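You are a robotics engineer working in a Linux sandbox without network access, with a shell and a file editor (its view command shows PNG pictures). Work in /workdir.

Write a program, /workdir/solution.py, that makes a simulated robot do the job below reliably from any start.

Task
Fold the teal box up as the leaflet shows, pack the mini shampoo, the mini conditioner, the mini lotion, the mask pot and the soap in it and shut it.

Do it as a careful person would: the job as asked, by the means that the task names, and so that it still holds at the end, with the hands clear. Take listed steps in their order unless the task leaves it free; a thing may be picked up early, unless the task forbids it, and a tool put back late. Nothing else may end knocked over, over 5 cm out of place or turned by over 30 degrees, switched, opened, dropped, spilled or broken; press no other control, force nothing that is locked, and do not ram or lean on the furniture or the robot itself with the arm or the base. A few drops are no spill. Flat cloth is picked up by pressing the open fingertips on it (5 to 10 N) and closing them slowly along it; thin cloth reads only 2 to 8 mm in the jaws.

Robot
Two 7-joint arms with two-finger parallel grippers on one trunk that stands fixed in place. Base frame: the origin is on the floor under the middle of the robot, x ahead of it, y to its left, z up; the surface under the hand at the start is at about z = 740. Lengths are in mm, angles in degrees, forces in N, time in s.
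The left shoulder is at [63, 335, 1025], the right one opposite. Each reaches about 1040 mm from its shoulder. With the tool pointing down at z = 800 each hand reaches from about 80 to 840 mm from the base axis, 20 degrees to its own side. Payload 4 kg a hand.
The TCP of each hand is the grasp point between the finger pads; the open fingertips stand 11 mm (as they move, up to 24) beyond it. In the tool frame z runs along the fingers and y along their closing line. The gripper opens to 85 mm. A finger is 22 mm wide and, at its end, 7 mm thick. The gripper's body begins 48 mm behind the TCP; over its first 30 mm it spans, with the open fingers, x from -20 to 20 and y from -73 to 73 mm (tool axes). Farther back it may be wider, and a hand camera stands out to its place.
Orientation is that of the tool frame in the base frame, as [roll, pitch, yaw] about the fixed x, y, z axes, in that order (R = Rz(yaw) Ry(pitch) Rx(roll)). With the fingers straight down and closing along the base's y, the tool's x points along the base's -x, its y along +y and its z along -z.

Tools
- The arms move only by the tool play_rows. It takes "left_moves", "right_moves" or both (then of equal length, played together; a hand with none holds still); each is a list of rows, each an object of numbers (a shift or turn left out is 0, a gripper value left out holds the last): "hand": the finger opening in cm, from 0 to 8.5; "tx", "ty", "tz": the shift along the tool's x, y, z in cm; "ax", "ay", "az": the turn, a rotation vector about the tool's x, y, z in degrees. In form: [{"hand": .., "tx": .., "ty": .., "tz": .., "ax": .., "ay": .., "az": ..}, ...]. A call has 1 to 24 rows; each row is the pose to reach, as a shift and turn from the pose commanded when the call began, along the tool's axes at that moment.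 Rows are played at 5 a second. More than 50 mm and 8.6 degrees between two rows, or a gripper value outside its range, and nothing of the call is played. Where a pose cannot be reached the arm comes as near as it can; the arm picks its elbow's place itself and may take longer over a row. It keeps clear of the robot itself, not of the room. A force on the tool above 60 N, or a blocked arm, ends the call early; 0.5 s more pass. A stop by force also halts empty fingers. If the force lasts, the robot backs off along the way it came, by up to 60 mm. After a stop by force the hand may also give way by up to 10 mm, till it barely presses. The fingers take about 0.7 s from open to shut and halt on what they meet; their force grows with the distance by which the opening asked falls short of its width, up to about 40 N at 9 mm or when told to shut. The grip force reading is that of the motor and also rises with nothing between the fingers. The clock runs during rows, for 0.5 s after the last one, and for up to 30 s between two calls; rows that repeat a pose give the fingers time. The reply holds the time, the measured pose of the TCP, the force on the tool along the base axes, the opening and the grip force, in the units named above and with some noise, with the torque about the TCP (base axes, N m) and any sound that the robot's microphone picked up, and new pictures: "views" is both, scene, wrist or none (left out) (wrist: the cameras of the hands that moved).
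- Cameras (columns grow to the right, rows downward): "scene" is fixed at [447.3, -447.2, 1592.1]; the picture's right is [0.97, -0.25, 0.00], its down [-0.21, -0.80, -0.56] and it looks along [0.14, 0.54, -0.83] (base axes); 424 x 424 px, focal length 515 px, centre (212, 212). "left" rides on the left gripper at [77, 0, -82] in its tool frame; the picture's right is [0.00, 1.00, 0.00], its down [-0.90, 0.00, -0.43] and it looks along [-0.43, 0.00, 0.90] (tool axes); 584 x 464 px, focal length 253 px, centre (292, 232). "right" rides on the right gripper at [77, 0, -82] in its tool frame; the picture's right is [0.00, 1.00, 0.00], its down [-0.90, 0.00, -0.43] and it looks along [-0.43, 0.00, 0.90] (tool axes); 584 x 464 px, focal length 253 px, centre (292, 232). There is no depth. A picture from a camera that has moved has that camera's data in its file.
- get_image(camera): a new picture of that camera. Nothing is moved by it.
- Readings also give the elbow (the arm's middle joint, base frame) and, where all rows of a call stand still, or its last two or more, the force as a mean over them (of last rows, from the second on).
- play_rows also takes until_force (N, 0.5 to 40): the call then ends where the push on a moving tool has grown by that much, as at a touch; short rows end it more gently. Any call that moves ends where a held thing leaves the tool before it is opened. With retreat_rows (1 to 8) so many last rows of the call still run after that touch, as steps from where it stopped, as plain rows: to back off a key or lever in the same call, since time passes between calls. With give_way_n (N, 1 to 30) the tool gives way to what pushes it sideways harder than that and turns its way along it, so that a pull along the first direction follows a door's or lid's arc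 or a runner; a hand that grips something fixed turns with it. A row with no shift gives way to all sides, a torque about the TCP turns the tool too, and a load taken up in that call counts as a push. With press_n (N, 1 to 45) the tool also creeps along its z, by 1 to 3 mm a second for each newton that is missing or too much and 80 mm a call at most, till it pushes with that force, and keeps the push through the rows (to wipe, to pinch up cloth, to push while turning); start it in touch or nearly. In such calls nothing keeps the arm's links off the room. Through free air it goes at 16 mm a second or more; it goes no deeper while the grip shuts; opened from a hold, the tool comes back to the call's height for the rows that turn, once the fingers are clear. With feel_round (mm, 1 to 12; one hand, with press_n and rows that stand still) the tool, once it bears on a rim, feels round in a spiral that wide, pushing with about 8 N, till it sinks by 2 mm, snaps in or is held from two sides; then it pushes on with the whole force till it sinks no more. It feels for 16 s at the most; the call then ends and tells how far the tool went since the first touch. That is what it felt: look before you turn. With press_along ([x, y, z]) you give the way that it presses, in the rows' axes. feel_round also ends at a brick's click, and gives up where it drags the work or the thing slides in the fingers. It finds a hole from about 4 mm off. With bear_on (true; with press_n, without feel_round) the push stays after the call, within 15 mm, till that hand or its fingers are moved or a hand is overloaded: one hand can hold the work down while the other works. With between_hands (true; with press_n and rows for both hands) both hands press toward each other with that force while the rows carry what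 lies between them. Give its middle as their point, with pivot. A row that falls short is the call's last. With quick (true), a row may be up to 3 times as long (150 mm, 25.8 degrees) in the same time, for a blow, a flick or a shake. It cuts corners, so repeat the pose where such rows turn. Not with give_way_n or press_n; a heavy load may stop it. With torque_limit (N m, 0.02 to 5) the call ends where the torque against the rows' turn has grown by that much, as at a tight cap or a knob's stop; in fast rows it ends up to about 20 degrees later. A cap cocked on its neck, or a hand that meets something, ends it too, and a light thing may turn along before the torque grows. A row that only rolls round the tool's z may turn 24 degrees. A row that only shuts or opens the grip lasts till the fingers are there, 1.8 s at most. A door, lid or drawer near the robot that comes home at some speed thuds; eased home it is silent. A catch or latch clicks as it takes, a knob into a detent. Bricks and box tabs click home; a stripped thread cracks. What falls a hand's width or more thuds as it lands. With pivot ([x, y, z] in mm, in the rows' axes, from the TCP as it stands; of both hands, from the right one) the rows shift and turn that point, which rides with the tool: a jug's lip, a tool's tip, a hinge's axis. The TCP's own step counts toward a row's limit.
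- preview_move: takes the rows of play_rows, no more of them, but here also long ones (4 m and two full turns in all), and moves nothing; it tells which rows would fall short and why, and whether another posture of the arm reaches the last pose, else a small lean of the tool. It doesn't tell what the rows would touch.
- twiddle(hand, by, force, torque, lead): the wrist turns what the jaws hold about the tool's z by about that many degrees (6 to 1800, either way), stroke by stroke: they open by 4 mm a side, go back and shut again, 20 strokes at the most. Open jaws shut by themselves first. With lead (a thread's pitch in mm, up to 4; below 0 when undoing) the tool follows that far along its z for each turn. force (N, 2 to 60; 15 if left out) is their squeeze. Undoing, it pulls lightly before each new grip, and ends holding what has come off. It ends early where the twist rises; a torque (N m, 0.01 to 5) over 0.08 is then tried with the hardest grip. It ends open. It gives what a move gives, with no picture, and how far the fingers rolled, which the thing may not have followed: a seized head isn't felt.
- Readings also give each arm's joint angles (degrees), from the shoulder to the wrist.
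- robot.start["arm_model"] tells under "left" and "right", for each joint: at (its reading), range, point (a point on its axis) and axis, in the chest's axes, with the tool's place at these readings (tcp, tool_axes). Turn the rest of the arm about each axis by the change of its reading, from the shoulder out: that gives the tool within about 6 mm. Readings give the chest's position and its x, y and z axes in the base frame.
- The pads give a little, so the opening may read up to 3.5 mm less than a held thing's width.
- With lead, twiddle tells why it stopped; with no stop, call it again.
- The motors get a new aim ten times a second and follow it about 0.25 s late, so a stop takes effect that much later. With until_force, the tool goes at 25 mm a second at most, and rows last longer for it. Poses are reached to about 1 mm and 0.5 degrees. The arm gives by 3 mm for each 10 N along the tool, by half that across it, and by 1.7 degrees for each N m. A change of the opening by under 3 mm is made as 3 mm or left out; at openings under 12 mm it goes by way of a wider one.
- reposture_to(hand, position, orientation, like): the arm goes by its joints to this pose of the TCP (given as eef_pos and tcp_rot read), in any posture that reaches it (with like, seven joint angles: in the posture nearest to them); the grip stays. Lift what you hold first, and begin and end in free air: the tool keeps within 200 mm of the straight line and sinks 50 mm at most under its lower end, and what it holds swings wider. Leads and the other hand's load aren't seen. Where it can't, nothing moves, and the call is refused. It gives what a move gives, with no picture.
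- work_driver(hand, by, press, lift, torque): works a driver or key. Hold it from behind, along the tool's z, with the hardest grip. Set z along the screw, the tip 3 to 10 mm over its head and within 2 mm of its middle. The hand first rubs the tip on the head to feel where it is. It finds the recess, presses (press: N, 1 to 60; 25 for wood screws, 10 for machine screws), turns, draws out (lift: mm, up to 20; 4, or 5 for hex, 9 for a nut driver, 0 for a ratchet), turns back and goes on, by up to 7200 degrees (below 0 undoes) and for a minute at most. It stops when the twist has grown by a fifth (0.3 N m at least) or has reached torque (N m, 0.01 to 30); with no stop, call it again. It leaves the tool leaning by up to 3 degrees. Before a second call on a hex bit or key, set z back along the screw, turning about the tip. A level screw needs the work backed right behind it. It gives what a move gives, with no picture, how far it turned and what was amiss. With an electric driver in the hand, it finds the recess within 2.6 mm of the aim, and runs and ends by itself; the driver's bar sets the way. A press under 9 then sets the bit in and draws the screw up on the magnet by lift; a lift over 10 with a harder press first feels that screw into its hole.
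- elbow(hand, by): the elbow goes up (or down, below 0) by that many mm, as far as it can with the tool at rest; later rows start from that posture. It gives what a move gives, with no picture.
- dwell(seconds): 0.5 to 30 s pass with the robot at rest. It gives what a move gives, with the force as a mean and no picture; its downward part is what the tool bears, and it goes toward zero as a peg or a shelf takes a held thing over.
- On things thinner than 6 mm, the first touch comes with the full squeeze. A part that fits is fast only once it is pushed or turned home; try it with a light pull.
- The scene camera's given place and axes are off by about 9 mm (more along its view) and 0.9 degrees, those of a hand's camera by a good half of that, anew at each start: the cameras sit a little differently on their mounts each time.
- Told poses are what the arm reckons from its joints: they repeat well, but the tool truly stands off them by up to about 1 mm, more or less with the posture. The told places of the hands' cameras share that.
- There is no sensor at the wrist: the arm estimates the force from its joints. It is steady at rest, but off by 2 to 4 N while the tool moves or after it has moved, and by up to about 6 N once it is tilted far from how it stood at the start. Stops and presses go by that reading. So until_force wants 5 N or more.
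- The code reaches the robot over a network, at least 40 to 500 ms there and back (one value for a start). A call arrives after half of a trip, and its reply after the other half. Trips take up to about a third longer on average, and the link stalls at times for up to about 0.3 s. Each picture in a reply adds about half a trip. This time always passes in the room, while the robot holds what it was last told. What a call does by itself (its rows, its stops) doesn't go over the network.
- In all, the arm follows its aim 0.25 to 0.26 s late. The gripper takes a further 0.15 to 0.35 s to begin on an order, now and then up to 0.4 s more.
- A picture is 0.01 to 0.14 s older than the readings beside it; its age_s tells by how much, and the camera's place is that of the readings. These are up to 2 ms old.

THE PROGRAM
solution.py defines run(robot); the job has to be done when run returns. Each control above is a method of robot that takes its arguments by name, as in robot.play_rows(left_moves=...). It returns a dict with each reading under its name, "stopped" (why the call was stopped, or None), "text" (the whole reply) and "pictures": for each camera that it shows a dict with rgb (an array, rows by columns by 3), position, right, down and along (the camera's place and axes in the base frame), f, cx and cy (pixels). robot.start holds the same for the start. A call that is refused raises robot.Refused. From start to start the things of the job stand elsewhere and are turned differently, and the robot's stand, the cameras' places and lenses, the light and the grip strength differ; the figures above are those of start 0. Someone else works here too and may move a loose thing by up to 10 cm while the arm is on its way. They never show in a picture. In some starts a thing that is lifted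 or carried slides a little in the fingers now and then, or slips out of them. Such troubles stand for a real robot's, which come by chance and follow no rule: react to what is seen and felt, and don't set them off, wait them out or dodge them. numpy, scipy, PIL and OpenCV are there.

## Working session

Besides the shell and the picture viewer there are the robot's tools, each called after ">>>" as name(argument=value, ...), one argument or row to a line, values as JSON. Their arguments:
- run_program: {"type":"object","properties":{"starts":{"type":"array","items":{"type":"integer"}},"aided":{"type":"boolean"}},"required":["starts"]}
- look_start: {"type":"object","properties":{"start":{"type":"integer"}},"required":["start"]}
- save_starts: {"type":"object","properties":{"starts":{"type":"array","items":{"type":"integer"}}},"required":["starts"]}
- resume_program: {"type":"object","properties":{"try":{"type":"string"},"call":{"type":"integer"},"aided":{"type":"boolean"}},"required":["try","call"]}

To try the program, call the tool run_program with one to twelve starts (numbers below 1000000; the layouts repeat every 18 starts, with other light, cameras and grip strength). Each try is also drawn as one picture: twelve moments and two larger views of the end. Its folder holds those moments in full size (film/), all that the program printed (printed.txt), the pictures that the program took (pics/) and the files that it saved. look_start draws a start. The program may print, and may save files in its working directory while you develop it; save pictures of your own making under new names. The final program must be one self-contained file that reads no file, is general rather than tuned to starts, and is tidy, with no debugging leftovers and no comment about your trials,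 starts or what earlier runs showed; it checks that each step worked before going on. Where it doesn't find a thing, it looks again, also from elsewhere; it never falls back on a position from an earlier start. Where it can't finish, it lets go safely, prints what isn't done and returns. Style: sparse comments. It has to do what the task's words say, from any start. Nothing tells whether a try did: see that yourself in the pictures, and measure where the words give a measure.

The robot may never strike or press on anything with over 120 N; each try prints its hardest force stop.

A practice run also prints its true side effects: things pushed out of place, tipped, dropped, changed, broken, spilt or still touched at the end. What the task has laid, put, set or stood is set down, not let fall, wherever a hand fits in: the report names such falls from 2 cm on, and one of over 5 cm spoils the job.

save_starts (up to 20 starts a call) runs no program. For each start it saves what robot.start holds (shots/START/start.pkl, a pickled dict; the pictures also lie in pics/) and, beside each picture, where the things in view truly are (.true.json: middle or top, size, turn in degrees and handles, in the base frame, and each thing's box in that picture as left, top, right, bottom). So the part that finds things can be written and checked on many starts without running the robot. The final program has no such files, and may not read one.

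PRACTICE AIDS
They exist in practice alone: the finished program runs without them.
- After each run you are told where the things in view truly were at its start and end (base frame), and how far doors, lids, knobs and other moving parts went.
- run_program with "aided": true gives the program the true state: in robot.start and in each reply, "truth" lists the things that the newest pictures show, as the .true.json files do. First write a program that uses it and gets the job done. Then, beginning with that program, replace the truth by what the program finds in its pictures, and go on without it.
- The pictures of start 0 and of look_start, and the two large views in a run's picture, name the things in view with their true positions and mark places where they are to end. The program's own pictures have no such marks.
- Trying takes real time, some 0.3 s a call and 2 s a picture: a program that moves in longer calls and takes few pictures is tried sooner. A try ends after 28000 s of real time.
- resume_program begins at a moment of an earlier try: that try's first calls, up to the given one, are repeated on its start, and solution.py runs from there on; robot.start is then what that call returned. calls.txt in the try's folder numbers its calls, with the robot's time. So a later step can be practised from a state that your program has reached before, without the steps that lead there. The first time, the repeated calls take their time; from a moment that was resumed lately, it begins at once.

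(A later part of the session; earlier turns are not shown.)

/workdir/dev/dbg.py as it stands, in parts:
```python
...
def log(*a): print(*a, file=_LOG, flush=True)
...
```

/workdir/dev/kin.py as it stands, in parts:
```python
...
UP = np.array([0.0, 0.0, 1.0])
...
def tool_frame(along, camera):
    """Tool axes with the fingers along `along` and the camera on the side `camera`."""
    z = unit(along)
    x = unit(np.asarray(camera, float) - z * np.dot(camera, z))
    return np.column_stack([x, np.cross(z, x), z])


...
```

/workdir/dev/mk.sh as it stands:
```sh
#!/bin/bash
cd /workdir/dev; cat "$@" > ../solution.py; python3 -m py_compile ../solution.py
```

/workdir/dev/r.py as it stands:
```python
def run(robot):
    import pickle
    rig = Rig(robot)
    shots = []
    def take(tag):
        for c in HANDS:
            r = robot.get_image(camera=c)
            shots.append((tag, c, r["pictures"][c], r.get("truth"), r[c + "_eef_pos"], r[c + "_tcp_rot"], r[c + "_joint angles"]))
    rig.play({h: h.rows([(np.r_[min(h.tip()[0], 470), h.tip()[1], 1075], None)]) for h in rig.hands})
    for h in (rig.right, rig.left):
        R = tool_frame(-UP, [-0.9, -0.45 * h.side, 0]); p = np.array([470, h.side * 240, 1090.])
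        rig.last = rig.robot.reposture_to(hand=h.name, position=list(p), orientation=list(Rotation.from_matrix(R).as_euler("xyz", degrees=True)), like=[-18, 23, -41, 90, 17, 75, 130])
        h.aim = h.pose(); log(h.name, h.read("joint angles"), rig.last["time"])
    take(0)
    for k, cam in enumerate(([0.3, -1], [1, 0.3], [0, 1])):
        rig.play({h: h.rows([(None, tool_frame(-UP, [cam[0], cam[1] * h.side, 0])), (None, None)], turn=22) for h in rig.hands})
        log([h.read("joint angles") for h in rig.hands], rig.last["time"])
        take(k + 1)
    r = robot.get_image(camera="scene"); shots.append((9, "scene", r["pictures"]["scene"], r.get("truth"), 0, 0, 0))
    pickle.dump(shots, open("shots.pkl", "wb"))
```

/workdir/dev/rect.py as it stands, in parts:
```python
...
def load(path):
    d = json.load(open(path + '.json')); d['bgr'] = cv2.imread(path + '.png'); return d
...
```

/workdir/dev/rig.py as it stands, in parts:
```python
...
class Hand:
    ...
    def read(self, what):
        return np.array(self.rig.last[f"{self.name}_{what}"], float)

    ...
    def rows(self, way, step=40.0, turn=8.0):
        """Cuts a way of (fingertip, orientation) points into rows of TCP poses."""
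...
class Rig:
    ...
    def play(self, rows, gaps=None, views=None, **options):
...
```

View /workdir/pics/lay0.png

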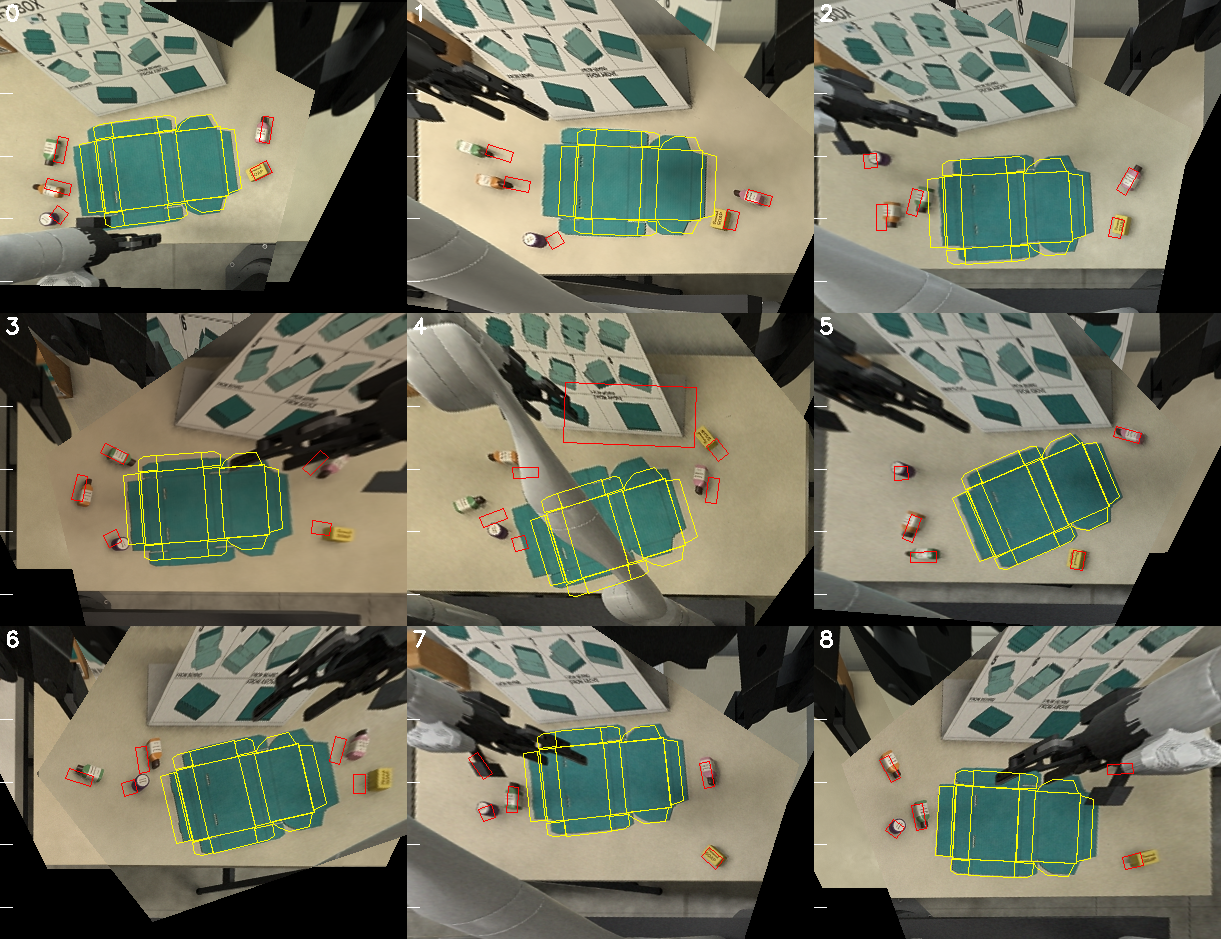

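View /workdir/pics/lay1.png

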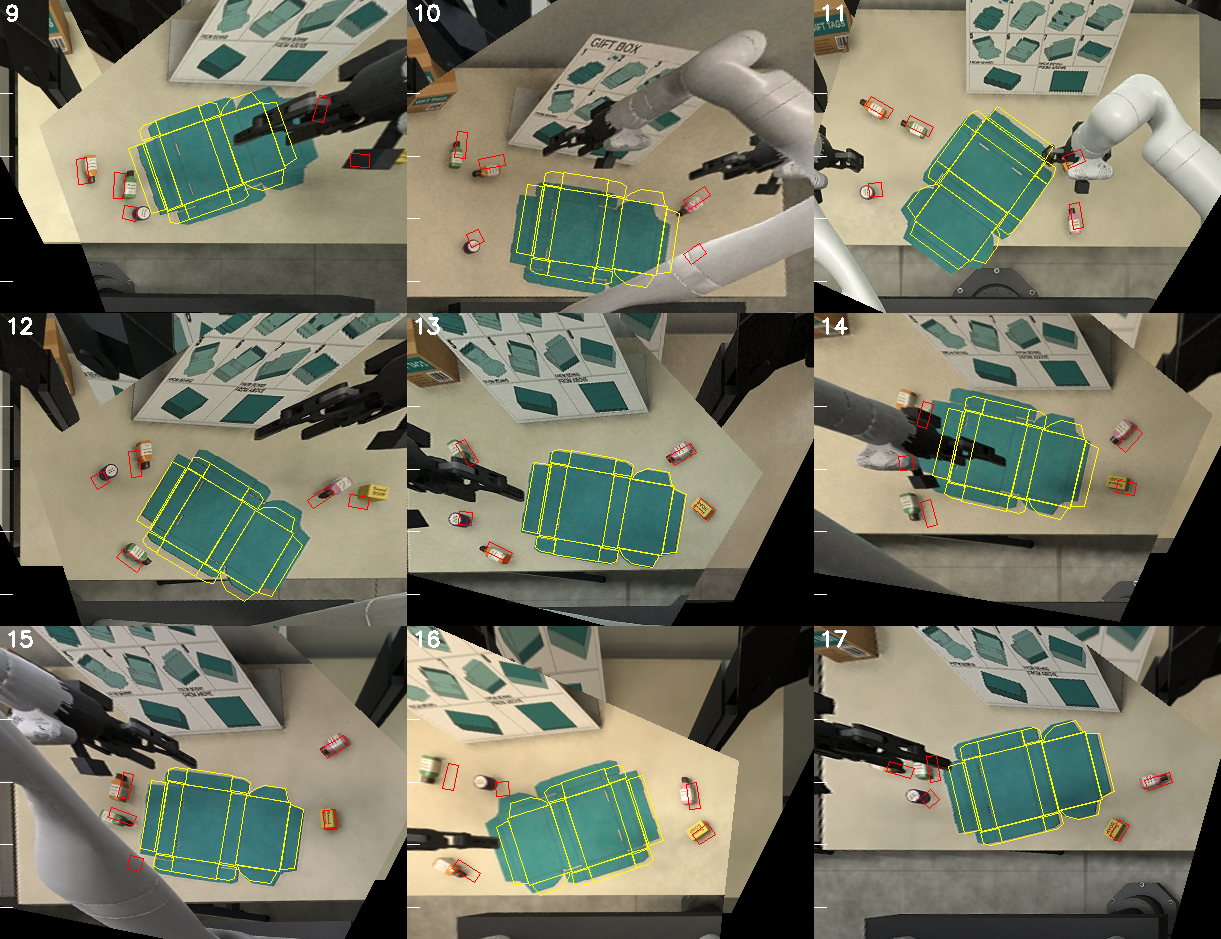

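```bash
cd /workdir/dev; python3 - <<'E'
s=open('r.py').read()
s=s.replace('r[c + "_eef_pos"], r[c + "_tcp_rot"], r[c + "_joint angles"]','rig.last[c + "_eef_pos"], rig.last[c + "_tcp_rot"], rig.last[c + "_joint angles"]')
open('r.py','w').write(s)
E
./mk.sh kin.py rig.py carton.py dbg.py r.py; cat ../shots/0/pics/000_left.true.json | head -c 3000; ls ../shots/0/pics; cat ../shots/0/pics/000_left.json
```

```text
{"time_s": 0.0, "things": [{"name": "teal box", "centre": [552.0, 200.0, 741.0], "size": [233.0, 153.0, 3.0], "yaw": -173.0, "tilt": 0, "foot_top_z": [740.0, 743.0], "box": [84, 119, 236, 279]}, {"name": "mini shampoo", "centre": [619.0, 455.0, 750.0], "size": [34.0, 82.0, 21.0], "yaw": 78.0, "tilt": 0, "foot_top_z": [740.0, 761.0], "box": [319, 226, 348, 276]}, {"name": "teal box inside", "top": [552.0, 198.0, 743.0], "size": [206.0, 116.0], "yaw": -173.0}, {"name": "mini conditioner", "centre": [503.0, 464.0, 750.0], "size": [34.0, 82.0, 21.0], "yaw": -15.0, "tilt": 0, "foot_top_z": [740.0, 761.0], "box": [316, 160, 378, 194]}, {"name": "mini lotion", "centre": [685.0, -203.0, 750.0], "size": [34.0, 82.0, 21.0], "yaw": -99.0, "tilt": 0, "foot_top_z": [740.0, 761.0]}, {"name": "mask pot", "centre": [412.0, 461.0, 751.0], "size": [43.0, 43.0, 22.0], "yaw": 54.0, "tilt": 0, "foot_top_z": [740.0, 762.0], "box": [333, 86, 371, 126]}, {"name": "soap", "centre": [554.0, -186.0, 750.0], "size": [60.0, 40.0, 20.0], "yaw": -64.0, "tilt": 0, "foot_top_z": [740.0, 760.0]}, {"name": "teal box right lid wing", "centre": [446.0, -17.0, 741.0], "handles": [[432.0, -31.0, 741.0]], "moves": "turns", "axis": [-0.12, 0.99, 0.0], "pivot": [465.0, -11.0, 741.0], "now": 0.0, "shut_open": [90.0, 0.0], "box": [0, 118, 46, 152]}, {"name": "teal box right back ear", "centre": [423.0, 82.0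, 741.0], "handles": [[430.0, 61.0, 741.0]], "moves": "turns", "axis": [-0.99, -0.12, 0.0], "pivot": [419.0, 110.0, 741.0], "now": 0.0, "shut_open": [90.0, 0.0], "box": [29, 95, 85, 139]}, {"name": "teal box inner wall", "centre": [532.0, 358.0, 741.0], "handles": [[530.0, 375.0, 741.0]], "moves": "turns", "axis": [0.99, 0.12, 0.0], "pivot": [535.0, 333.0, 741.0], "now": -0.0, "shut_open": [90.0, 0.0], "box": [240, 113, 298, 264]}, {"name": "teal box wall top", "centre": [536.0, 330.0, 741.0], "moves": "turns", "axis": [0.99, 0.12, 0.0], "pivot": [536.0, 327.0, 741.0], "now": -0.0, "shut_open": [90.0, 0.0], "box": [235, 116, 269, 265]}, {"name": "teal box front wall", "centre": [539.0, 302.0, 741.0], "moves": "turns", "axis": [0.99, 0.12, 0.0], "pivot": [542.0, 276.0, 741.0], "now": -0.0, "shut_open": [90.0, 0.0], "box": [196, 113, 266, 270]}, {"name": "teal box right side", "centre": [411.0, 183.0, 741.0], "moves": "turns", "axis": [-0.12, 0.99, 0.0], "pivot": [436.0, 186.0, 741.0], "now": 0.0, "shut_open": [90.0, 0.0], "box": [67, 75, 194, 136]}, {"name": "teal box right front ear", "centre": [398.0, 285.0, 741.0], "handles": [[400.0, 308.0, 741.0]], "moves": "turns", "axis": [0.99, 0.12, 0.0], "pivot": [401.0, 255.0, 741.0], "now": -0.0, "shut_open": [90.0, 0.0], "box": [181, 72, 238, 118]}, {"name": "teal box lid", "centre": [576.0, 2.0, 741.0], "moves": "turns", "axis": [-0.99, -0.12, 0.0], "pivot": [567.0, 73.0, 741.0], "now": 0.0, "shut_open": [90.0, 0.0], "box": [0, 144, 119, 288]}, {"name": "teal box back wall", "centre": [564.0, 99.0, 741.0], "moves": "turns", "axis": [-0.99, -000_left.json
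000_left.png
000_left.true.json
000_right.json
000_right.png
000_right.true.json
000_scene.json
000_scene.png
000_scene.true.json
{"position": [416.8, 386.1, 1098.6], "right": [0.0016, 1.0, -0.0004], "down": [0.9024, -0.0013, 0.4309], "along": [0.4309, -0.0011, -0.9024], "f": 253.2, "cx": 292.0, "cy": 232.0, "age_s": 0.019}
```

>>> run_program(
  starts=[4],
  aided=true,
)

```text
start 4: the program ran to its end; ended at 13 s after 15 calls; force stops 0; side effects: none; picture: runs/047_start4/film.png
truly, at the start (base frame, mm): teal box middle [385.0, 49.0, 741.0], turned -163.0 degrees; mini shampoo middle [445.0, 373.0, 750.0], turned -159.0 degrees; teal box inside top [385.0, 47.0, 743.0], turned -163.0 degrees; mini conditioner middle [589.0, 270.0, 750.0], turned 1.0 degrees; mini lotion middle [532.0, -327.0, 750.0], turned 83.0 degrees; mask pot middle [362.0, 288.0, 751.0], turned -165.0 degrees; soap middle [661.0, -344.0, 750.0], turned 39.0 degrees; teal box left lid wing middle [571.0, -105.0, 741.0], turned to 0.0 degrees (shut 90.0, open 0.0); teal box lid middle [444.0, -141.0, 741.0], turned to 0.0 degrees (shut 90.0, open 0.0); teal box left back ear middle [551.0, -6.0, 741.0], turned to 0.0 degrees (shut 90.0, open 0.0); teal box lid flap middle [472.0, -230.0, 741.0], turned to 0.0 degrees (shut 90.0, open 0.0); teal box back wall middle [415.0, -49.0, 741.0], turned to -0.0 degrees (shut 90.0, open 0.0); leaflet middle [774.0, -63.0, 873.0], turned -92.0 degrees; teal box left side middle [520.0, 91.0, 741.0], turned to 0.0 degrees (shut 90.0, open 0.0); teal box right lid wing middle [320.0, -184.0, 741.0], turned to 0.0 degrees (shut 90.0, open 0.0); teal box left front ear middle [490.0, 189.0, 741.0], turned to -0.0 degrees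 (shut 90.0, open 0.0)
truly, at the end (base frame, mm): teal box middle [385.0, 49.0, 741.0], turned -163.0 degrees; mini shampoo middle [445.0, 373.0, 750.0], turned -159.0 degrees; teal box inside top [385.0, 47.0, 743.0], turned -163.0 degrees; mini conditioner middle [589.0, 270.0, 750.0], turned 1.0 degrees; mini lotion middle [532.0, -327.0, 750.0], turned 83.0 degrees; mask pot middle [362.0, 288.0, 751.0], turned -165.0 degrees; soap middle [661.0, -344.0, 750.0], turned 39.0 degrees; teal box lid flap middle [472.0, -230.0, 741.0], turned to 0.0 degrees (shut 90.0, open 0.0); teal box left front ear middle [490.0, 189.0, 741.0], turned to -0.0 degrees (shut 90.0, open 0.0); teal box lid middle [444.0, -141.0, 741.0], turned to 0.0 degrees (shut 90.0, open 0.0); teal box inner wall middle [337.0, 201.0, 741.0], turned to -0.0 degrees (shut 90.0, open 0.0); teal box wall top middle [346.0, 174.0, 741.0], turned to -0.0 degrees (shut 90.0, open 0.0); teal box front wall middle [354.0, 146.0, 741.0], turned to -0.0 degrees (shut 90.0, open 0.0); teal box left side middle [520.0, 91.0, 741.0], turned to 0.0 degrees (shut 90.0, open 0.0); teal box right lid wing middle [320.0, -184.0, 741.0], turned to 0.0 degrees (shut 90.0, open 0.0); teal box left lid wing middle [571.0, -105.0, 741.0], turned to 0.0 degrees (shut 90.0, open 0.0)
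truly, parts that move: teal box left lid wing turns from 90 (shut) to 0 (open) degrees: 0 at the start, 0 to 0 on the way, 0 at the end; teal box lid turns from 90 (shut) to 0 (open) degrees: 0 at the start, 0 to 0 on the way, 0 at the end; teal box left back ear turns from 90 (shut) to 0 (open) degrees: 0 at the start, 0 to 0 on the way, 0 at the end; teal box lid flap turns from 90 (shut) to 0 (open) degrees: 0 at the start, 0 to 0 on the way, 0 at the end; teal box back wall turns from 90 (shut) to 0 (open) degrees: -0 at the start, -0 to -0 on the way, -0 at the end; teal box left side turns from 90 (shut) to 0 (open) degrees: 0 at the start, 0 to 0 on the way, 0 at the end; teal box right lid wing turns from 90 (shut) to 0 (open) degrees: 0 at the start, 0 to 0 on the way, 0 at the end; teal box left front ear turns from 90 (shut) to 0 (open) degrees: -0 at the start, -0 to -0 on the way, -0 at the end
```

```bash
cd /workdir/runs/047_start4; cat log.txt; ls . pics; python3 - <<'E'
import pickle, numpy as np, cv2
S=pickle.load(open('shots.pkl','rb'))
ims=[s[2]['rgb'] for s in S[:8]]
L=np.hstack([cv2.resize(i,None,fx=.7,fy=.7,interpolation=cv2.INTER_AREA) for i in ims[0::2]]);R=np.hstack([cv2.resize(i,None,fx=.7,fy=.7,interpolation=cv2.INTER_AREA) for i in ims[1::2]])
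cv2.imwrite('/workdir/pics/v.png',np.vstack([L,R])[...,::-1])
E
```

```text
right [-11.5  17.5 -33.2  80.6   9.6  84.5 132. ] 2.9
left [-11.5  18.  -33.7  80.    9.9  85.2 131.4] 5.5
[array([29.7, 14.7, 23.5, 82.2, -5.8, 83.9, 67.2]), array([29.5, 15.1, 23.8, 81.7, -6.4, 84.6, 67.5])] 7.7
[array([ 61.1,  26.7,  77.9,  83.1, -26.1,  90.6,  -1.4]), array([ 59.1,  24.9,  73. ,  82.6, -23.7,  89.8,  -4.4])] 10.1
[array([ 62.8,  40.1,  99.3,  83.2, -40.6, 100.9, -60. ]), array([ 63. ,  37.9,  96.1,  83.1, -38.3,  99.1, -62.3])] 12.2
.:
calls.txt
film
film.png
log.txt
pics
printed.txt
shots.pkl
solution.py

pics:
000_left.json
000_left.png
000_right.json
000_right.png
000_scene.json
000_scene.png
005_left.json
005_left.png
006_right.json
006_right.png
008_left.json
008_left.png
009_right.json
009_right.png
011_left.json
011_left.png
012_right.json
012_right.png
015_left.json
015_left.png
016_right.json
016_right.png
017_scene.json
017_scene.png
```

View /workdir/pics/v.png

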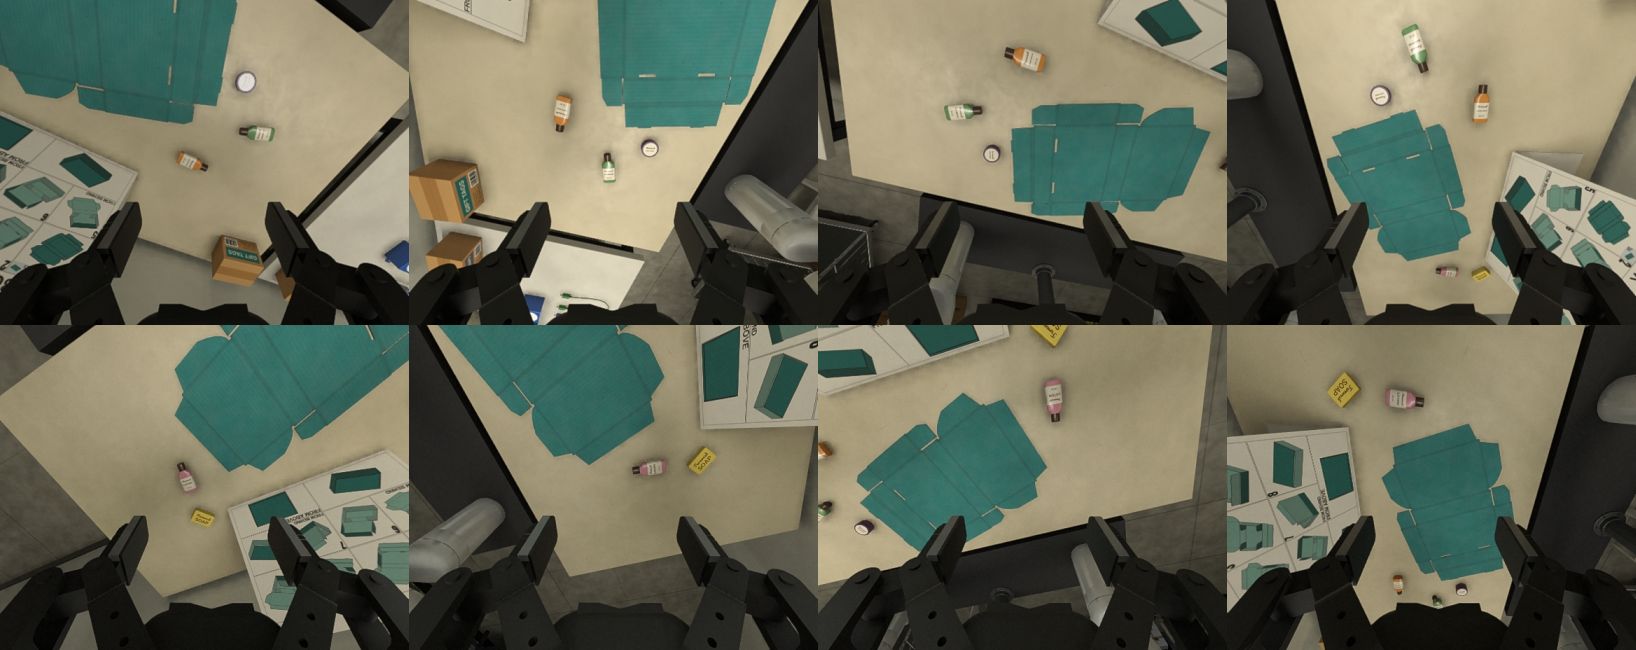

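```bash
cd /workdir/dev; python3 - <<'E'
s=open('r.py').read()
s=s.replace('''    r = robot.get_image(camera="scene")''','''    for k, cam in enumerate(([0, 1], [0.3, -1])):
        via = [([1, 0], 930)] * k + [(cam, 930)]
        rig.play({h: h.rows([(np.array([470, h.side * 240, z]), tool_frame(-UP, [c[0], c[1] * h.side, 0])) for c, z in via] + [(None, None)], turn=8) for h in rig.hands})
        log([h.read("joint angles") for h in rig.hands], rig.last["time"])
        take(k + 4)
    r = robot.get_image(camera="scene")''')
open('r.py','w').write(s)
E
./mk.sh kin.py rig.py carton.py dbg.py r.py
```

```text
(no output)
```

>>> run_program(
  starts=[0,3,11,12,14,16,17],
  aided=true,
)

```text
start 0: the program ran to its end; ended at 37 s after 21 calls; force stops 0; side effects: none; picture: runs/048_start0/film.png
truly, at the start (base frame, mm): teal box middle [552.0, 200.0, 741.0], turned -173.0 degrees; mini shampoo middle [619.0, 455.0, 750.0], turned 78.0 degrees; teal box inside top [552.0, 198.0, 743.0], turned -173.0 degrees; mini conditioner middle [503.0, 464.0, 750.0], turned -15.0 degrees; mini lotion middle [685.0, -203.0, 750.0], turned -99.0 degrees; mask pot middle [412.0, 461.0, 751.0], turned 54.0 degrees; soap middle [554.0, -186.0, 750.0], turned -64.0 degrees; teal box right lid wing middle [446.0, -17.0, 741.0], turned to 0.0 degrees (shut 90.0, open 0.0); teal box right back ear middle [423.0, 82.0, 741.0], turned to 0.0 degrees (shut 90.0, open 0.0); teal box inner wall middle [532.0, 358.0, 741.0], turned to -0.0 degrees (shut 90.0, open 0.0); teal box wall top middle [536.0, 330.0, 741.0], turned to -0.0 degrees (shut 90.0, open 0.0); teal box front wall middle [539.0, 302.0, 741.0], turned to -0.0 degrees (shut 90.0, open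 0.0); teal box right side middle [411.0, 183.0, 741.0], turned to 0.0 degrees (shut 90.0, open 0.0); teal box right front ear middle [398.0, 285.0, 741.0], turned to -0.0 degrees (shut 90.0, open 0.0); teal box lid middle [576.0, 2.0, 741.0], turned to 0.0 degrees (shut 90.0, open 0.0); teal box back wall middle [564.0, 99.0, 741.0], turned to -0.0 degrees (shut 90.0, open 0.0)
truly, at the end (base frame, mm): teal box middle [552.0, 200.0, 741.0], turned -173.0 degrees; mini shampoo middle [619.0, 455.0, 750.0], turned 78.0 degrees; teal box inside top [552.0, 198.0, 743.0], turned -173.0 degrees; mini conditioner middle [503.0, 464.0, 750.0], turned -15.0 degrees; mini lotion middle [685.0, -203.0, 750.0], turned -99.0 degrees; mask pot middle [412.0, 461.0, 751.0], turned 54.0 degrees; soap middle [554.0, -186.0, 750.0], turned -64.0 degrees; teal box right side middle [411.0, 183.0, 741.0], turned to 0.0 degrees (shut 90.0, open 0.0); teal box right front ear middle [398.0, 285.0, 741.0], turned to -0.0 degrees (shut 90.0, open 0.0); teal box front wall middle [539.0, 302.0, 741.0], turned to -0.0 degrees (shut 90.0, open 0.0); teal box wall top middle [536.0, 330.0, 741.0], turned to -0.0 degrees (shut 90.0, open 0.0); teal box inner wall middle [532.0, 358.0, 741.0], turned to -0.0 degrees (shut 90.0, open 0.0); teal box right back ear middle [423.0, 82.0, 741.0], turned to 0.0 degrees (shut 90.0, open 0.0); teal box back wall middle [564.0, 99.0, 741.0], turned to -0.0 degrees (shut 90.0, open 0.0); teal box lid flap middle [587.0, -90.0, 741.0], turned to 0.0 degrees (shut 90.0, open 0.0); teal box right lid wing middle [446.0, -17.0, 741.0], turned to 0.0 degrees (shut 90.0, open 0.0)
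truly, parts that move: teal box right lid wing turns from 90 (shut) to 0 (open) degrees: 0 at the start, 0 to 0 on the way, 0 at the end; teal box right back ear turns from 90 (shut) to 0 (open) degrees: 0 at the start, 0 to 0 on the way, 0 at the end; teal box inner wall turns from 90 (shut) to 0 (open) degrees: -0 at the start, -0 to -0 on the way, -0 at the end; teal box wall top turns from 90 (shut) to 0 (open) degrees: -0 at the start, -0 to -0 on the way, -0 at the end; teal box front wall turns from 90 (shut) to 0 (open) degrees: -0 at the start, -0 to -0 on the way, -0 at the end; teal box right side turns from 90 (shut) to 0 (open) degrees: 0 at the start, 0 to 0 on the way, 0 at the end; teal box right front ear turns from 90 (shut) to 0 (open) degrees: -0 at the start, -0 to -0 on the way, -0 at the end; teal box lid turns from 90 (shut) to 0 (open) degrees: 0 at the start, 0 to 0 on the way, 0 at the end

start 3: the program ran to its end; ended at 22 s after 21 calls; force stops 0; side effects: none; picture: runs/048_start3/film.png
truly, at the start (base frame, mm): teal box middle [483.0, 66.0, 741.0], turned -176.0 degrees; mini shampoo middle [650.0, 284.0, 750.0], turned 154.0 degrees; teal box inside top [483.0, 64.0, 743.0], turned -176.0 degrees; mini conditioner middle [540.0, 395.0, 750.0], turned -102.0 degrees; mini lotion middle [620.0, -359.0, 750.0], turned 45.0 degrees; mask pot middle [378.0, 289.0, 751.0], turned 25.0 degrees; soap middle [411.0, -378.0, 750.0], turned -98.0 degrees; teal box lid middle [498.0, -133.0, 741.0], turned to 0.0 degrees (shut 90.0, open 0.0); teal box inner wall middle [471.0, 225.0, 741.0], turned to -0.0 degrees (shut 90.0, open 0.0); teal box wall top middle [473.0, 196.0, 741.0], turned to -0.0 degrees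 (shut 90.0, open 0.0); teal box front wall middle [475.0, 168.0, 741.0], turned to -0.0 degrees (shut 90.0, open 0.0); teal box lid flap middle [506.0, -225.0, 741.0], turned to 0.0 degrees (shut 90.0, open 0.0); teal box back wall middle [491.0, -36.0, 741.0], turned to -0.0 degrees (shut 90.0, open 0.0); teal box left lid wing middle [630.0, -126.0, 741.0], turned to 0.0 degrees (shut 90.0, open 0.0); teal box left back ear middle [632.0, -25.0, 741.0], turned to 0.0 degrees (shut 90.0, open 0.0); teal box right lid wing middle [368.0, -146.0, 741.0], turned to 0.0 degrees (shut 90.0, open 0.0)
truly, at the end (base frame, mm): teal box middle [483.0, 66.0, 741.0], turned -176.0 degrees; mini shampoo middle [650.0, 284.0, 750.0], turned 154.0 degrees; teal box inside top [483.0, 64.0, 743.0], turned -176.0 degrees; mini conditioner middle [540.0, 395.0, 750.0], turned -102.0 degrees; mini lotion middle [620.0, -359.0, 750.0], turned 45.0 degrees; mask pot middle [378.0, 289.0, 751.0], turned 25.0 degrees; soap middle [411.0, -378.0, 750.0], turned -98.0 degrees; teal box inner wall middle [471.0, 225.0, 741.0], turned to -0.0 degrees (shut 90.0, open 0.0); teal box lid flap middle [506.0, -225.0, 741.0], turned to 0.0 degrees (shut 90.0, open 0.0); teal box wall top middle [473.0, 196.0, 741.0], turned to -0.0 degrees (shut 90.0, open 0.0); teal box front wall middle [475.0, 168.0, 741.0], turned to -0.0 degrees (shut 90.0, open 0.0); teal box lid middle [498.0, -133.0, 741.0], turned to 0.0 degrees (shut 90.0, open 0.0); teal box right lid wing middle [368.0, -146.0, 741.0], turned to 0.0 degrees (shut 90.0, open 0.0); teal box right front ear middle [334.0, 157.0, 741.0], turned to -0.0 degrees (shut 90.0, open 0.0); teal box left front ear middle [617.0, 179.0, 741.0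], turned to -0.0 degrees (shut 90.0, open 0.0); teal box left lid wing middle [630.0, -126.0, 741.0], turned to 0.0 degrees (shut 90.0, open 0.0)
truly, parts that move: teal box lid turns from 90 (shut) to 0 (open) degrees: 0 at the start, 0 to 0 on the way, 0 at the end; teal box inner wall turns from 90 (shut) to 0 (open) degrees: -0 at the start, -0 to -0 on the way, -0 at the end; teal box wall top turns from 90 (shut) to 0 (open) degrees: -0 at the start, -0 to -0 on the way, -0 at the end; teal box front wall turns from 90 (shut) to 0 (open) degrees: -0 at the start, -0 to -0 on the way, -0 at the end; teal box lid flap turns from 90 (shut) to 0 (open) degrees: 0 at the start, 0 to 0 on the way, 0 at the end; teal box back wall turns from 90 (shut) to 0 (open) degrees: -0 at the start, -0 to -0 on the way, -0 at the end; teal box left lid wing turns from 90 (shut) to 0 (open) degrees: 0 at the start, 0 to 0 on the way, 0 at the end; teal box left back ear turns from 90 (shut) to 0 (open) degrees: 0 at the start, 0 to 0 on the way, 0 at the end

start 11: the program ran to its end; ended at 32 s after 21 calls; force stops 0; side effects: none; picture: runs/048_start11/film.png
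truly, at the start (base frame, mm): teal box middle [548.0, 80.0, 741.0], turned 54.0 degrees; mini shampoo middle [696.0, 312.0, 750.0], turned -26.0 degrees; teal box inside top [547.0, 81.0, 743.0], turned 54.0 degrees; mini conditioner middle [757.0, 440.0, 750.0], turned -31.0 degrees; mini lotion middle [409.0, -190.0, 750.0], turned -81.0 degrees; mask pot middle [493.0, 453.0, 751.0], turned -177.0 degrees; soap middle [592.0, -184.0, 750.0], turned 112.0 degrees; teal box left front ear middle [546.0, -95.0, 741.0], turned to -0.0 degrees (shut 90.0, open 0.0); teal box left side middle [464.0, -34.0, 741.0], turned to 0.0 degrees (shut 90.0, open 0.0); teal box front wall middle [631.0, 19.0, 741.0], turned to -0.0 degrees (shut 90.0, open 0.0); teal box wall top middle [654.0, 2.0, 741.0], turned to -0.0 degrees (shut 90.0, open 0.0); teal box inner wall middle [677.0, -15.0, 741.0], turned to -0.0 degrees (shut 90.0, open 0.0); teal box left back ear middle [382.0, 26.0, 741.0], turned to 0.0 degrees (shut 90.0, open 0.0); teal box back wall middle [466.0, 141.0, 741.0], turned to -0.0 degrees (shut 90.0, open 0.0); teal box right lid wing middle [463.0, 306.0, 741.0], turned to 0.0 degrees (shut 90.0, open 0.0); teal box right back ear middle [551.0, 255.0, 741.0], turned to 0.0 degrees (shut 90.0, open 0.0)
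truly, at the end (base frame, mm): teal box middle [548.0, 80.0, 741.0], turned 54.0 degrees; mini shampoo middle [696.0, 312.0, 750.0], turned -26.0 degrees; teal box inside top [547.0, 81.0, 743.0], turned 54.0 degrees; mini conditioner middle [757.0, 440.0, 750.0], turned -31.0 degrees; mini lotion middle [409.0, -190.0, 750.0], turned -81.0 degrees; mask pot middle [493.0, 453.0, 751.0], turned -177.0 degrees; soap middle [592.0, -184.0, 750.0], turned 112.0 degrees; teal box right lid wing middle [463.0, 306.0, 741.0], turned to 0.0 degrees (shut 90.0, open 0.0); teal box right back ear middle [551.0, 255.0, 741.0], turned to 0.0 degrees (shut 90.0, open 0.0); teal box lid middle [388.0, 198.0, 741.0], turned to -0.0 degrees (shut 90.0, open 0.0); teal box back wall middle [466.0, 141.0, 741.0], turned to -0.0 degrees (shut 90.0, open 0.0); teal box lid flap middle [313.0, 253.0, 741.0], turned to 0.0 degrees (shut 90.0, open 0.0); teal box left front ear middle [546.0, -95.0, 741.0], turned to -0.0 degrees (shut 90.0, open 0.0); teal box right side middle [633.0, 194.0, 741.0], turned to 0.0 degrees (shut 90.0, open 0.0); teal box left side middle [464.0, -34.0, 741.0], turned to 0.0 degrees (shut 90.0, open 0.0); teal box left lid wing middle [307.0, 94.0, 741.0], turned to 0.0 degrees (shut 90.0, open 0.0)
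truly, parts that move: teal box left front ear turns from 90 (shut) to 0 (open) degrees: -0 at the start, -0 to -0 on the way, -0 at the end; teal box left side turns from 90 (shut) to 0 (open) degrees: 0 at the start, 0 to 0 on the way, 0 at the end; teal box front wall turns from 90 (shut) to 0 (open) degrees: -0 at the start, -0 to -0 on the way, -0 at the end; teal box wall top turns from 90 (shut) to 0 (open) degrees: -0 at the start, -0 to -0 on the way, -0 at the end; teal box inner wall turns from 90 (shut) to 0 (open) degrees: -0 at the start, -0 to -0 on the way, -0 at the end; teal box left back ear turns from 90 (shut) to 0 (open) degrees: 0 at the start, 0 to 0 on the way, 0 at the end; teal box back wall turns from 90 (shut) to 0 (open) degrees: -0 at the start, -0 to -0 on the way, -0 at the end; teal box right lid wing turns from 90 (shut) to 0 (open) degrees: 0 at the start, 0 to 0 on the way, 0 at the end

start 12: the program ran to its end; ended at 22 s after 21 calls; force stops 0; side effects: none; picture: runs/048_start12/film.png
truly, at the start (base frame, mm): teal box middle [437.0, 0.0, 741.0], turned 149.0 degrees; mini shampoo middle [307.0, 234.0, 750.0], turned 142.0 degrees; teal box inside top [436.0, -1.0, 743.0], turned 149.0 degrees; mini conditioner middle [617.0, 217.0, 750.0], turned 96.0 degrees; mini lotion middle [511.0, -378.0, 750.0], turned 35.0 degrees; mask pot middle [565.0, 330.0, 751.0], turned 119.0 degrees; soap middle [495.0, -499.0, 750.0], turned -100.0 degrees; teal box left back ear middle [507.0, -160.0, 741.0], turned to 0.0 degrees (shut 90.0, open 0.0); teal box left lid wing middle [446.0, -241.0, 741.0], turned to 0.0 degrees (shut 90.0, open 0.0); teal box left side middle [559.0, -72.0, 741.0],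 turned to 0.0 degrees (shut 90.0, open 0.0); teal box lid middle [335.0, -171.0, 741.0], turned to -0.0 degrees (shut 90.0, open 0.0); teal box back wall middle [384.0, -88.0, 741.0], turned to -0.0 degrees (shut 90.0, open 0.0); teal box inner wall middle [518.0, 137.0, 741.0], turned to -0.0 degrees (shut 90.0, open 0.0); teal box wall top middle [504.0, 113.0, 741.0], turned to -0.0 degrees (shut 90.0, open 0.0); teal box lid flap middle [287.0, -250.0, 741.0], turned to 0.0 degrees (shut 90.0, open 0.0); teal box right front ear middle [367.0, 161.0, 741.0], turned to -0.0 degrees (shut 90.0, open 0.0)
truly, at the end (base frame, mm): teal box middle [437.0, 0.0, 741.0], turned 149.0 degrees; mini shampoo middle [307.0, 234.0, 750.0], turned 142.0 degrees; teal box inside top [436.0, -1.0, 743.0], turned 149.0 degrees; mini conditioner middle [617.0, 217.0, 750.0], turned 96.0 degrees; mini lotion middle [511.0, -378.0, 750.0], turned 35.0 degrees; mask pot middle [565.0, 330.0, 751.0], turned 119.0 degrees; soap middle [495.0, -499.0, 750.0], turned -100.0 degrees; teal box left lid wing middle [446.0, -241.0, 741.0], turned to 0.0 degrees (shut 90.0, open 0.0); teal box left back ear middle [507.0, -160.0, 741.0], turned to 0.0 degrees (shut 90.0, open 0.0); teal box inner wall middle [518.0, 137.0, 741.0], turned to -0.0 degrees (shut 90.0, open 0.0); teal box right front ear middle [367.0, 161.0, 741.0], turned to -0.0 degrees (shut 90.0, open 0.0); teal box wall top middle [504.0, 113.0, 741.0], turned to -0.0 degrees (shut 90.0, open 0.0); teal box lid middle [335.0, -171.0, 741.0], turned to -0.0 degrees (shut 90.0, open 0.0); teal box front wall middle [489.0, 88.0, 741.0], turned to -0.0 degrees (shut 90.0, open 0.0); teal box back wall middle [384.0, -88.0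, 741.0], turned to -0.0 degrees (shut 90.0, open 0.0); teal box lid flap middle [287.0, -250.0, 741.0], turned to 0.0 degrees (shut 90.0, open 0.0)
truly, parts that move: teal box left back ear turns from 90 (shut) to 0 (open) degrees: 0 at the start, 0 to 0 on the way, 0 at the end; teal box left lid wing turns from 90 (shut) to 0 (open) degrees: 0 at the start, 0 to 0 on the way, 0 at the end; teal box left side turns from 90 (shut) to 0 (open) degrees: 0 at the start, 0 to 0 on the way, 0 at the end; teal box lid turns from 90 (shut) to 0 (open) degrees: -0 at the start, -0 to -0 on the way, -0 at the end; teal box back wall turns from 90 (shut) to 0 (open) degrees: -0 at the start, -0 to -0 on the way, -0 at the end; teal box inner wall turns from 90 (shut) to 0 (open) degrees: -0 at the start, -0 to -0 on the way, -0 at the end; teal box wall top turns from 90 (shut) to 0 (open) degrees: -0 at the start, -0 to -0 on the way, -0 at the end; teal box lid flap turns from 90 (shut) to 0 (open) degrees: 0 at the start, 0 to 0 on the way, 0 at the end

start 14: the program ran to its end; ended at 27 s after 21 calls; force stops 0; side effects: none; picture: runs/048_start14/film.png
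truly, at the start (base frame, mm): teal box middle [645.0, 68.0, 741.0], turned 167.0 degrees; mini shampoo middle [459.0, 281.0, 750.0], turned 106.0 degrees; teal box inside top [645.0, 67.0, 743.0], turned 167.0 degrees; mini conditioner middle [774.0, 294.0, 750.0], turned 74.0 degrees; mini lotion middle [695.0, -360.0, 750.0], turned 49.0 degrees; mask pot middle [620.0, 355.0, 751.0], turned 5.0 degrees; soap middle [540.0, -349.0, 750.0], turned 80.0 degrees; teal box lid flap middle [582.0, -217.0, 741.0], turned to 0.0 degrees (shut 90.0, open 0.0); teal box right lid wing middle [473.0, -101.0, 741.0], turned to 0.0 degrees (shut 90.0, open 0.0); teal box lid middle [602.0, -126.0, 741.0], turned to 0.0 degrees (shut 90.0, open 0.0); teal box right front ear middle [529.0, 199.0, 741.0], turned to -0.0 degrees (shut 90.0, open 0.0); teal box right back ear middle [484.0, 0.0, 741.0], turned to 0.0 degrees (shut 90.0, open 0.0); teal box back wall middle [623.0, -32.0, 741.0], turned to -0.0 degrees (shut 90.0, open 0.0); teal box right side middle [506.0, 99.0, 741.0], turned to 0.0 degrees (shut 90.0, open 0.0); teal box left lid wing middle [729.0, -158.0, 741.0], turned to 0.0 degrees (shut 90.0, open 0.0); teal box wall top middle [674.0, 196.0, 741.0], turned to -0.0 degrees (shut 90.0, open 0.0)
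truly, at the end (base frame, mm): teal box middle [645.0, 68.0, 741.0], turned 167.0 degrees; mini shampoo middle [459.0, 281.0, 750.0], turned 106.0 degrees; teal box inside top [645.0, 67.0, 743.0], turned 167.0 degrees; mini conditioner middle [774.0, 294.0, 750.0], turned 74.0 degrees; mini lotion middle [695.0, -360.0, 750.0], turned 49.0 degrees; mask pot middle [620.0, 355.0, 751.0], turned 5.0 degrees; soap middle [540.0, -349.0, 750.0], turned 80.0 degrees; teal box right front ear middle [529.0, 199.0, 741.0], turned to -0.0 degrees (shut 90.0, open 0.0); teal box lid flap middle [582.0, -217.0, 741.0], turned to 0.0 degrees (shut 90.0, open 0.0); teal box right lid wing middle [473.0, -101.0, 741.0], turned to 0.0 degrees (shut 90.0, open 0.0); teal box right side middle [506.0, 99.0, 741.0], turned to 0.0 degrees (shut 90.0, open 0.0); teal box lid middle [602.0, -126.0, 741.0], turned to 0.0 degrees (shut 90.0, open 0.0); teal box wall top middle [674.0, 196.0, 741.0], turned to -0.0 degrees (shut 90.0, open 0.0); teal box front wall middle [668.0, 168.0, 741.0], turned to -0.0 degrees (shut 90.0, open 0.0); teal box inner wall middle [680.0, 224.0, 741.0], turned to -0.0 degrees (shut 90.0, open 0.0); teal box right back ear middle [484.0, 0.0, 741.0], turned to 0.0 degrees (shut 90.0, open 0.0)
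truly, parts that move: teal box lid flap turns from 90 (shut) to 0 (open) degrees: 0 at the start, 0 to 0 on the way, 0 at the end; teal box right lid wing turns from 90 (shut) to 0 (open) degrees: 0 at the start, 0 to 0 on the way, 0 at the end; teal box lid turns from 90 (shut) to 0 (open) degrees: 0 at the start, 0 to 0 on the way, 0 at the end; teal box right front ear turns from 90 (shut) to 0 (open) degrees: -0 at the start, -0 to -0 on the way, -0 at the end; teal box right back ear turns from 90 (shut) to 0 (open) degrees: 0 at the start, 0 to 0 on the way, 0 at the end; teal box back wall turns from 90 (shut) to 0 (open) degrees: -0 at the start, -0 to -0 on the way, -0 at the end; teal box right side turns from 90 (shut) to 0 (open) degrees: 0 at the start, 0 to 0 on the way, 0 at the end; teal box left lid wing turns from 90 (shut) to 0 (open) degrees: 0 at the start, 0 to 0 on the way, 0 at the end

start 16: the program ran to its end; ended at 20 s after 21 calls; force stops 0; side effects: none; picture: runs/048_start16/film.png
truly, at the start (base frame, mm): teal box middle [461.0, 36.0, 741.0], turned 18.0 degrees; mini shampoo middle [617.0, 510.0, 750.0], turned 77.0 degrees; teal box inside top [460.0, 38.0, 743.0], turned 18.0 degrees; mini conditioner middle [316.0, 460.0, 750.0], turned 149.0 degrees; mini lotion middle [555.0, -266.0, 750.0], turned -82.0 degrees; mask pot middle [578.0, 344.0, 751.0], turned 94.0 degrees; soap middle [433.0, -300.0, 750.0], turned 125.0 degrees; teal box right lid wing middle [524.0, 269.0, 741.0], turned to 0.0 degrees (shut 90.0, open 0.0); teal box lid middle [400.0, 226.0, 741.0], turned to 0.0 degrees (shut 90.0, open 0.0); teal box right back ear middle [565.0, 177.0, 741.0], turned to 0.0 degrees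 (shut 90.0, open 0.0); teal box lid flap middle [372.0, 314.0, 741.0], turned to 0.0 degrees (shut 90.0, open 0.0); teal box back wall middle [430.0, 134.0, 741.0], turned to -0.0 degrees (shut 90.0, open 0.0); teal box left front ear middle [357.0, -105.0, 741.0], turned to -0.0 degrees (shut 90.0, open 0.0); teal box left side middle [325.0, -7.0, 741.0], turned to 0.0 degrees (shut 90.0, open 0.0); teal box front wall middle [492.0, -61.0, 741.0], turned to -0.0 degrees (shut 90.0, open 0.0); teal box wall top middle [501.0, -89.0, 741.0], turned to -0.0 degrees (shut 90.0, open 0.0)
truly, at the end (base frame, mm): teal box middle [461.0, 36.0, 741.0], turned 18.0 degrees; mini shampoo middle [617.0, 510.0, 750.0], turned 77.0 degrees; mini conditioner middle [316.0, 460.0, 750.0], turned 149.0 degrees; mini lotion middle [555.0, -266.0, 750.0], turned -82.0 degrees; mask pot middle [578.0, 344.0, 751.0], turned 94.0 degrees; soap middle [433.0, -300.0, 750.0], turned 125.0 degrees; teal box right lid wing middle [524.0, 269.0, 741.0], turned to 0.0 degrees (shut 90.0, open 0.0); teal box lid middle [400.0, 226.0, 741.0], turned to 0.0 degrees (shut 90.0, open 0.0); teal box right back ear middle [565.0, 177.0, 741.0], turned to 0.0 degrees (shut 90.0, open 0.0); teal box back wall middle [430.0, 134.0, 741.0], turned to -0.0 degrees (shut 90.0, open 0.0); teal box lid flap middle [372.0, 314.0, 741.0], turned to 0.0 degrees (shut 90.0, open 0.0); teal box inner wall middle [509.0, -116.0, 741.0], turned to -0.0 degrees (shut 90.0, open 0.0); teal box wall top middle [501.0, -89.0, 741.0], turned to -0.0 degrees (shut 90.0, open 0.0); teal box left front ear middle [357.0, -105.0, 741.0], turned to -0.0 degrees (shut 90.0, open 0.0); teal box front wall middle [492.0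, -61.0, 741.0], turned to -0.0 degrees (shut 90.0, open 0.0); teal box right side middle [596.0, 80.0, 741.0], turned to 0.0 degrees (shut 90.0, open 0.0)
truly, parts that move: teal box right lid wing turns from 90 (shut) to 0 (open) degrees: 0 at the start, 0 to 0 on the way, 0 at the end; teal box lid turns from 90 (shut) to 0 (open) degrees: 0 at the start, 0 to 0 on the way, 0 at the end; teal box right back ear turns from 90 (shut) to 0 (open) degrees: 0 at the start, 0 to 0 on the way, 0 at the end; teal box lid flap turns from 90 (shut) to 0 (open) degrees: 0 at the start, 0 to 0 on the way, 0 at the end; teal box back wall turns from 90 (shut) to 0 (open) degrees: -0 at the start, -0 to -0 on the way, -0 at the end; teal box left front ear turns from 90 (shut) to 0 (open) degrees: -0 at the start, -0 to -0 on the way, -0 at the end; teal box left side turns from 90 (shut) to 0 (open) degrees: 0 at the start, 0 to 0 on the way, 0 at the end; teal box front wall turns from 90 (shut) to 0 (open) degrees: -0 at the start, -0 to -0 on the way, -0 at the end

start 17: the program ran to its end; ended at 22 s after 21 calls; force stops 0; side effects: none; picture: runs/048_start17/film.png
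truly, at the start (base frame, mm): teal box middle [587.0, 17.0, 741.0], turned -166.0 degrees; mini shampoo middle [643.0, 267.0, 750.0], turned -81.0 degrees; teal box inside top [587.0, 15.0, 743.0], turned -166.0 degrees; mini conditioner middle [639.0, 374.0, 750.0], turned 163.0 degrees; mini lotion middle [602.0, -453.0, 750.0], turned -162.0 degrees; mask pot middle [546.0, 279.0, 751.0], turned 130.0 degrees; soap middle [446.0, -328.0, 750.0], turned 148.0 degrees; teal box right lid wing middle [508.0, -211.0, 741.0], turned to 0.0 degrees (shut 90.0, open 0.0); teal box right back ear middle [473.0, -116.0, 741.0], turned to 0.0 degrees (shut 90.0, open 0.0); teal box back wall middle [611.0, -83.0, 741.0], turned to -0.0 degrees (shut 90.0, open 0.0); teal box lid middle [635.0, -177.0, 741.0], turned to 0.0 degrees (shut 90.0, open 0.0); teal box right side middle [449.0, -18.0, 741.0], turned to 0.0 degrees (shut 90.0, open 0.0); teal box inner wall middle [548.0, 171.0, 741.0], turned to -0.0 degrees (shut 90.0, open 0.0); teal box lid flap middle [657.0, -266.0, 741.0], turned to 0.0 degrees (shut 90.0, open 0.0); teal box wall top middle [555.0, 144.0, 741.0], turned to -0.0 degrees (shut 90.0, open 0.0); teal box front wall middle [562.0, 116.0, 741.0], turned to -0.0 degrees (shut 90.0, open 0.0)
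truly, at the end (base frame, mm): teal box middle [587.0, 17.0, 741.0], turned -166.0 degrees; mini shampoo middle [643.0, 267.0, 750.0], turned -81.0 degrees; teal box inside top [587.0, 15.0, 743.0], turned -166.0 degrees; mini conditioner middle [639.0, 374.0, 750.0], turned 163.0 degrees; mini lotion middle [602.0, -453.0, 750.0], turned -162.0 degrees; mask pot middle [546.0, 279.0, 751.0], turned 130.0 degrees; soap middle [446.0, -328.0, 750.0], turned 148.0 degrees; teal box right lid wing middle [508.0, -211.0, 741.0], turned to 0.0 degrees (shut 90.0, open 0.0); teal box inner wall middle [548.0, 171.0, 741.0], turned to -0.0 degrees (shut 90.0, open 0.0); teal box right back ear middle [473.0, -116.0, 741.0], turned to 0.0 degrees (shut 90.0, open 0.0); teal box wall top middle [555.0, 144.0, 741.0], turned to -0.0 degrees (shut 90.0, open 0.0); teal box front wall middle [562.0, 116.0, 741.0], turned to -0.0 degrees (shut 90.0, open 0.0); teal box right front ear middle [424.0, 82.0, 741.0], turned to -0.0 degrees (shut 90.0, open 0.0); teal box lid middle [635.0, -177.0, 741.0], turned to 0.0 degrees (shut 90.0, open 0.0); teal box lid flap middle [657.0, -266.0, 741.0], turned to 0.0 degrees (shut 90.0, open 0.0); teal box back wall middle [611.0, -83.0, 741.0], turned to -0.0 degrees (shut 90.0, open 0.0)
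truly, parts that move: teal box right lid wing turns from 90 (shut) to 0 (open) degrees: 0 at the start, 0 to 0 on the way, 0 at the end; teal box right back ear turns from 90 (shut) to 0 (open) degrees: 0 at the start, 0 to 0 on the way, 0 at the end; teal box back wall turns from 90 (shut) to 0 (open) degrees: -0 at the start, -0 to -0 on the way, -0 at the end; teal box lid turns from 90 (shut) to 0 (open) degrees: 0 at the start, 0 to 0 on the way, 0 at the end; teal box right side turns from 90 (shut) to 0 (open) degrees: 0 at the start, 0 to 0 on the way, 0 at the end; teal box inner wall turns from 90 (shut) to 0 (open) degrees: -0 at the start, -0 to -0 on the way, -0 at the end; teal box lid flap turns from 90 (shut) to 0 (open) degrees: 0 at the start, 0 to 0 on the way, 0 at the end; teal box wall top turns from 90 (shut) to 0 (open) degrees: -0 at the start, -0 to -0 on the way, -0 at the end
```

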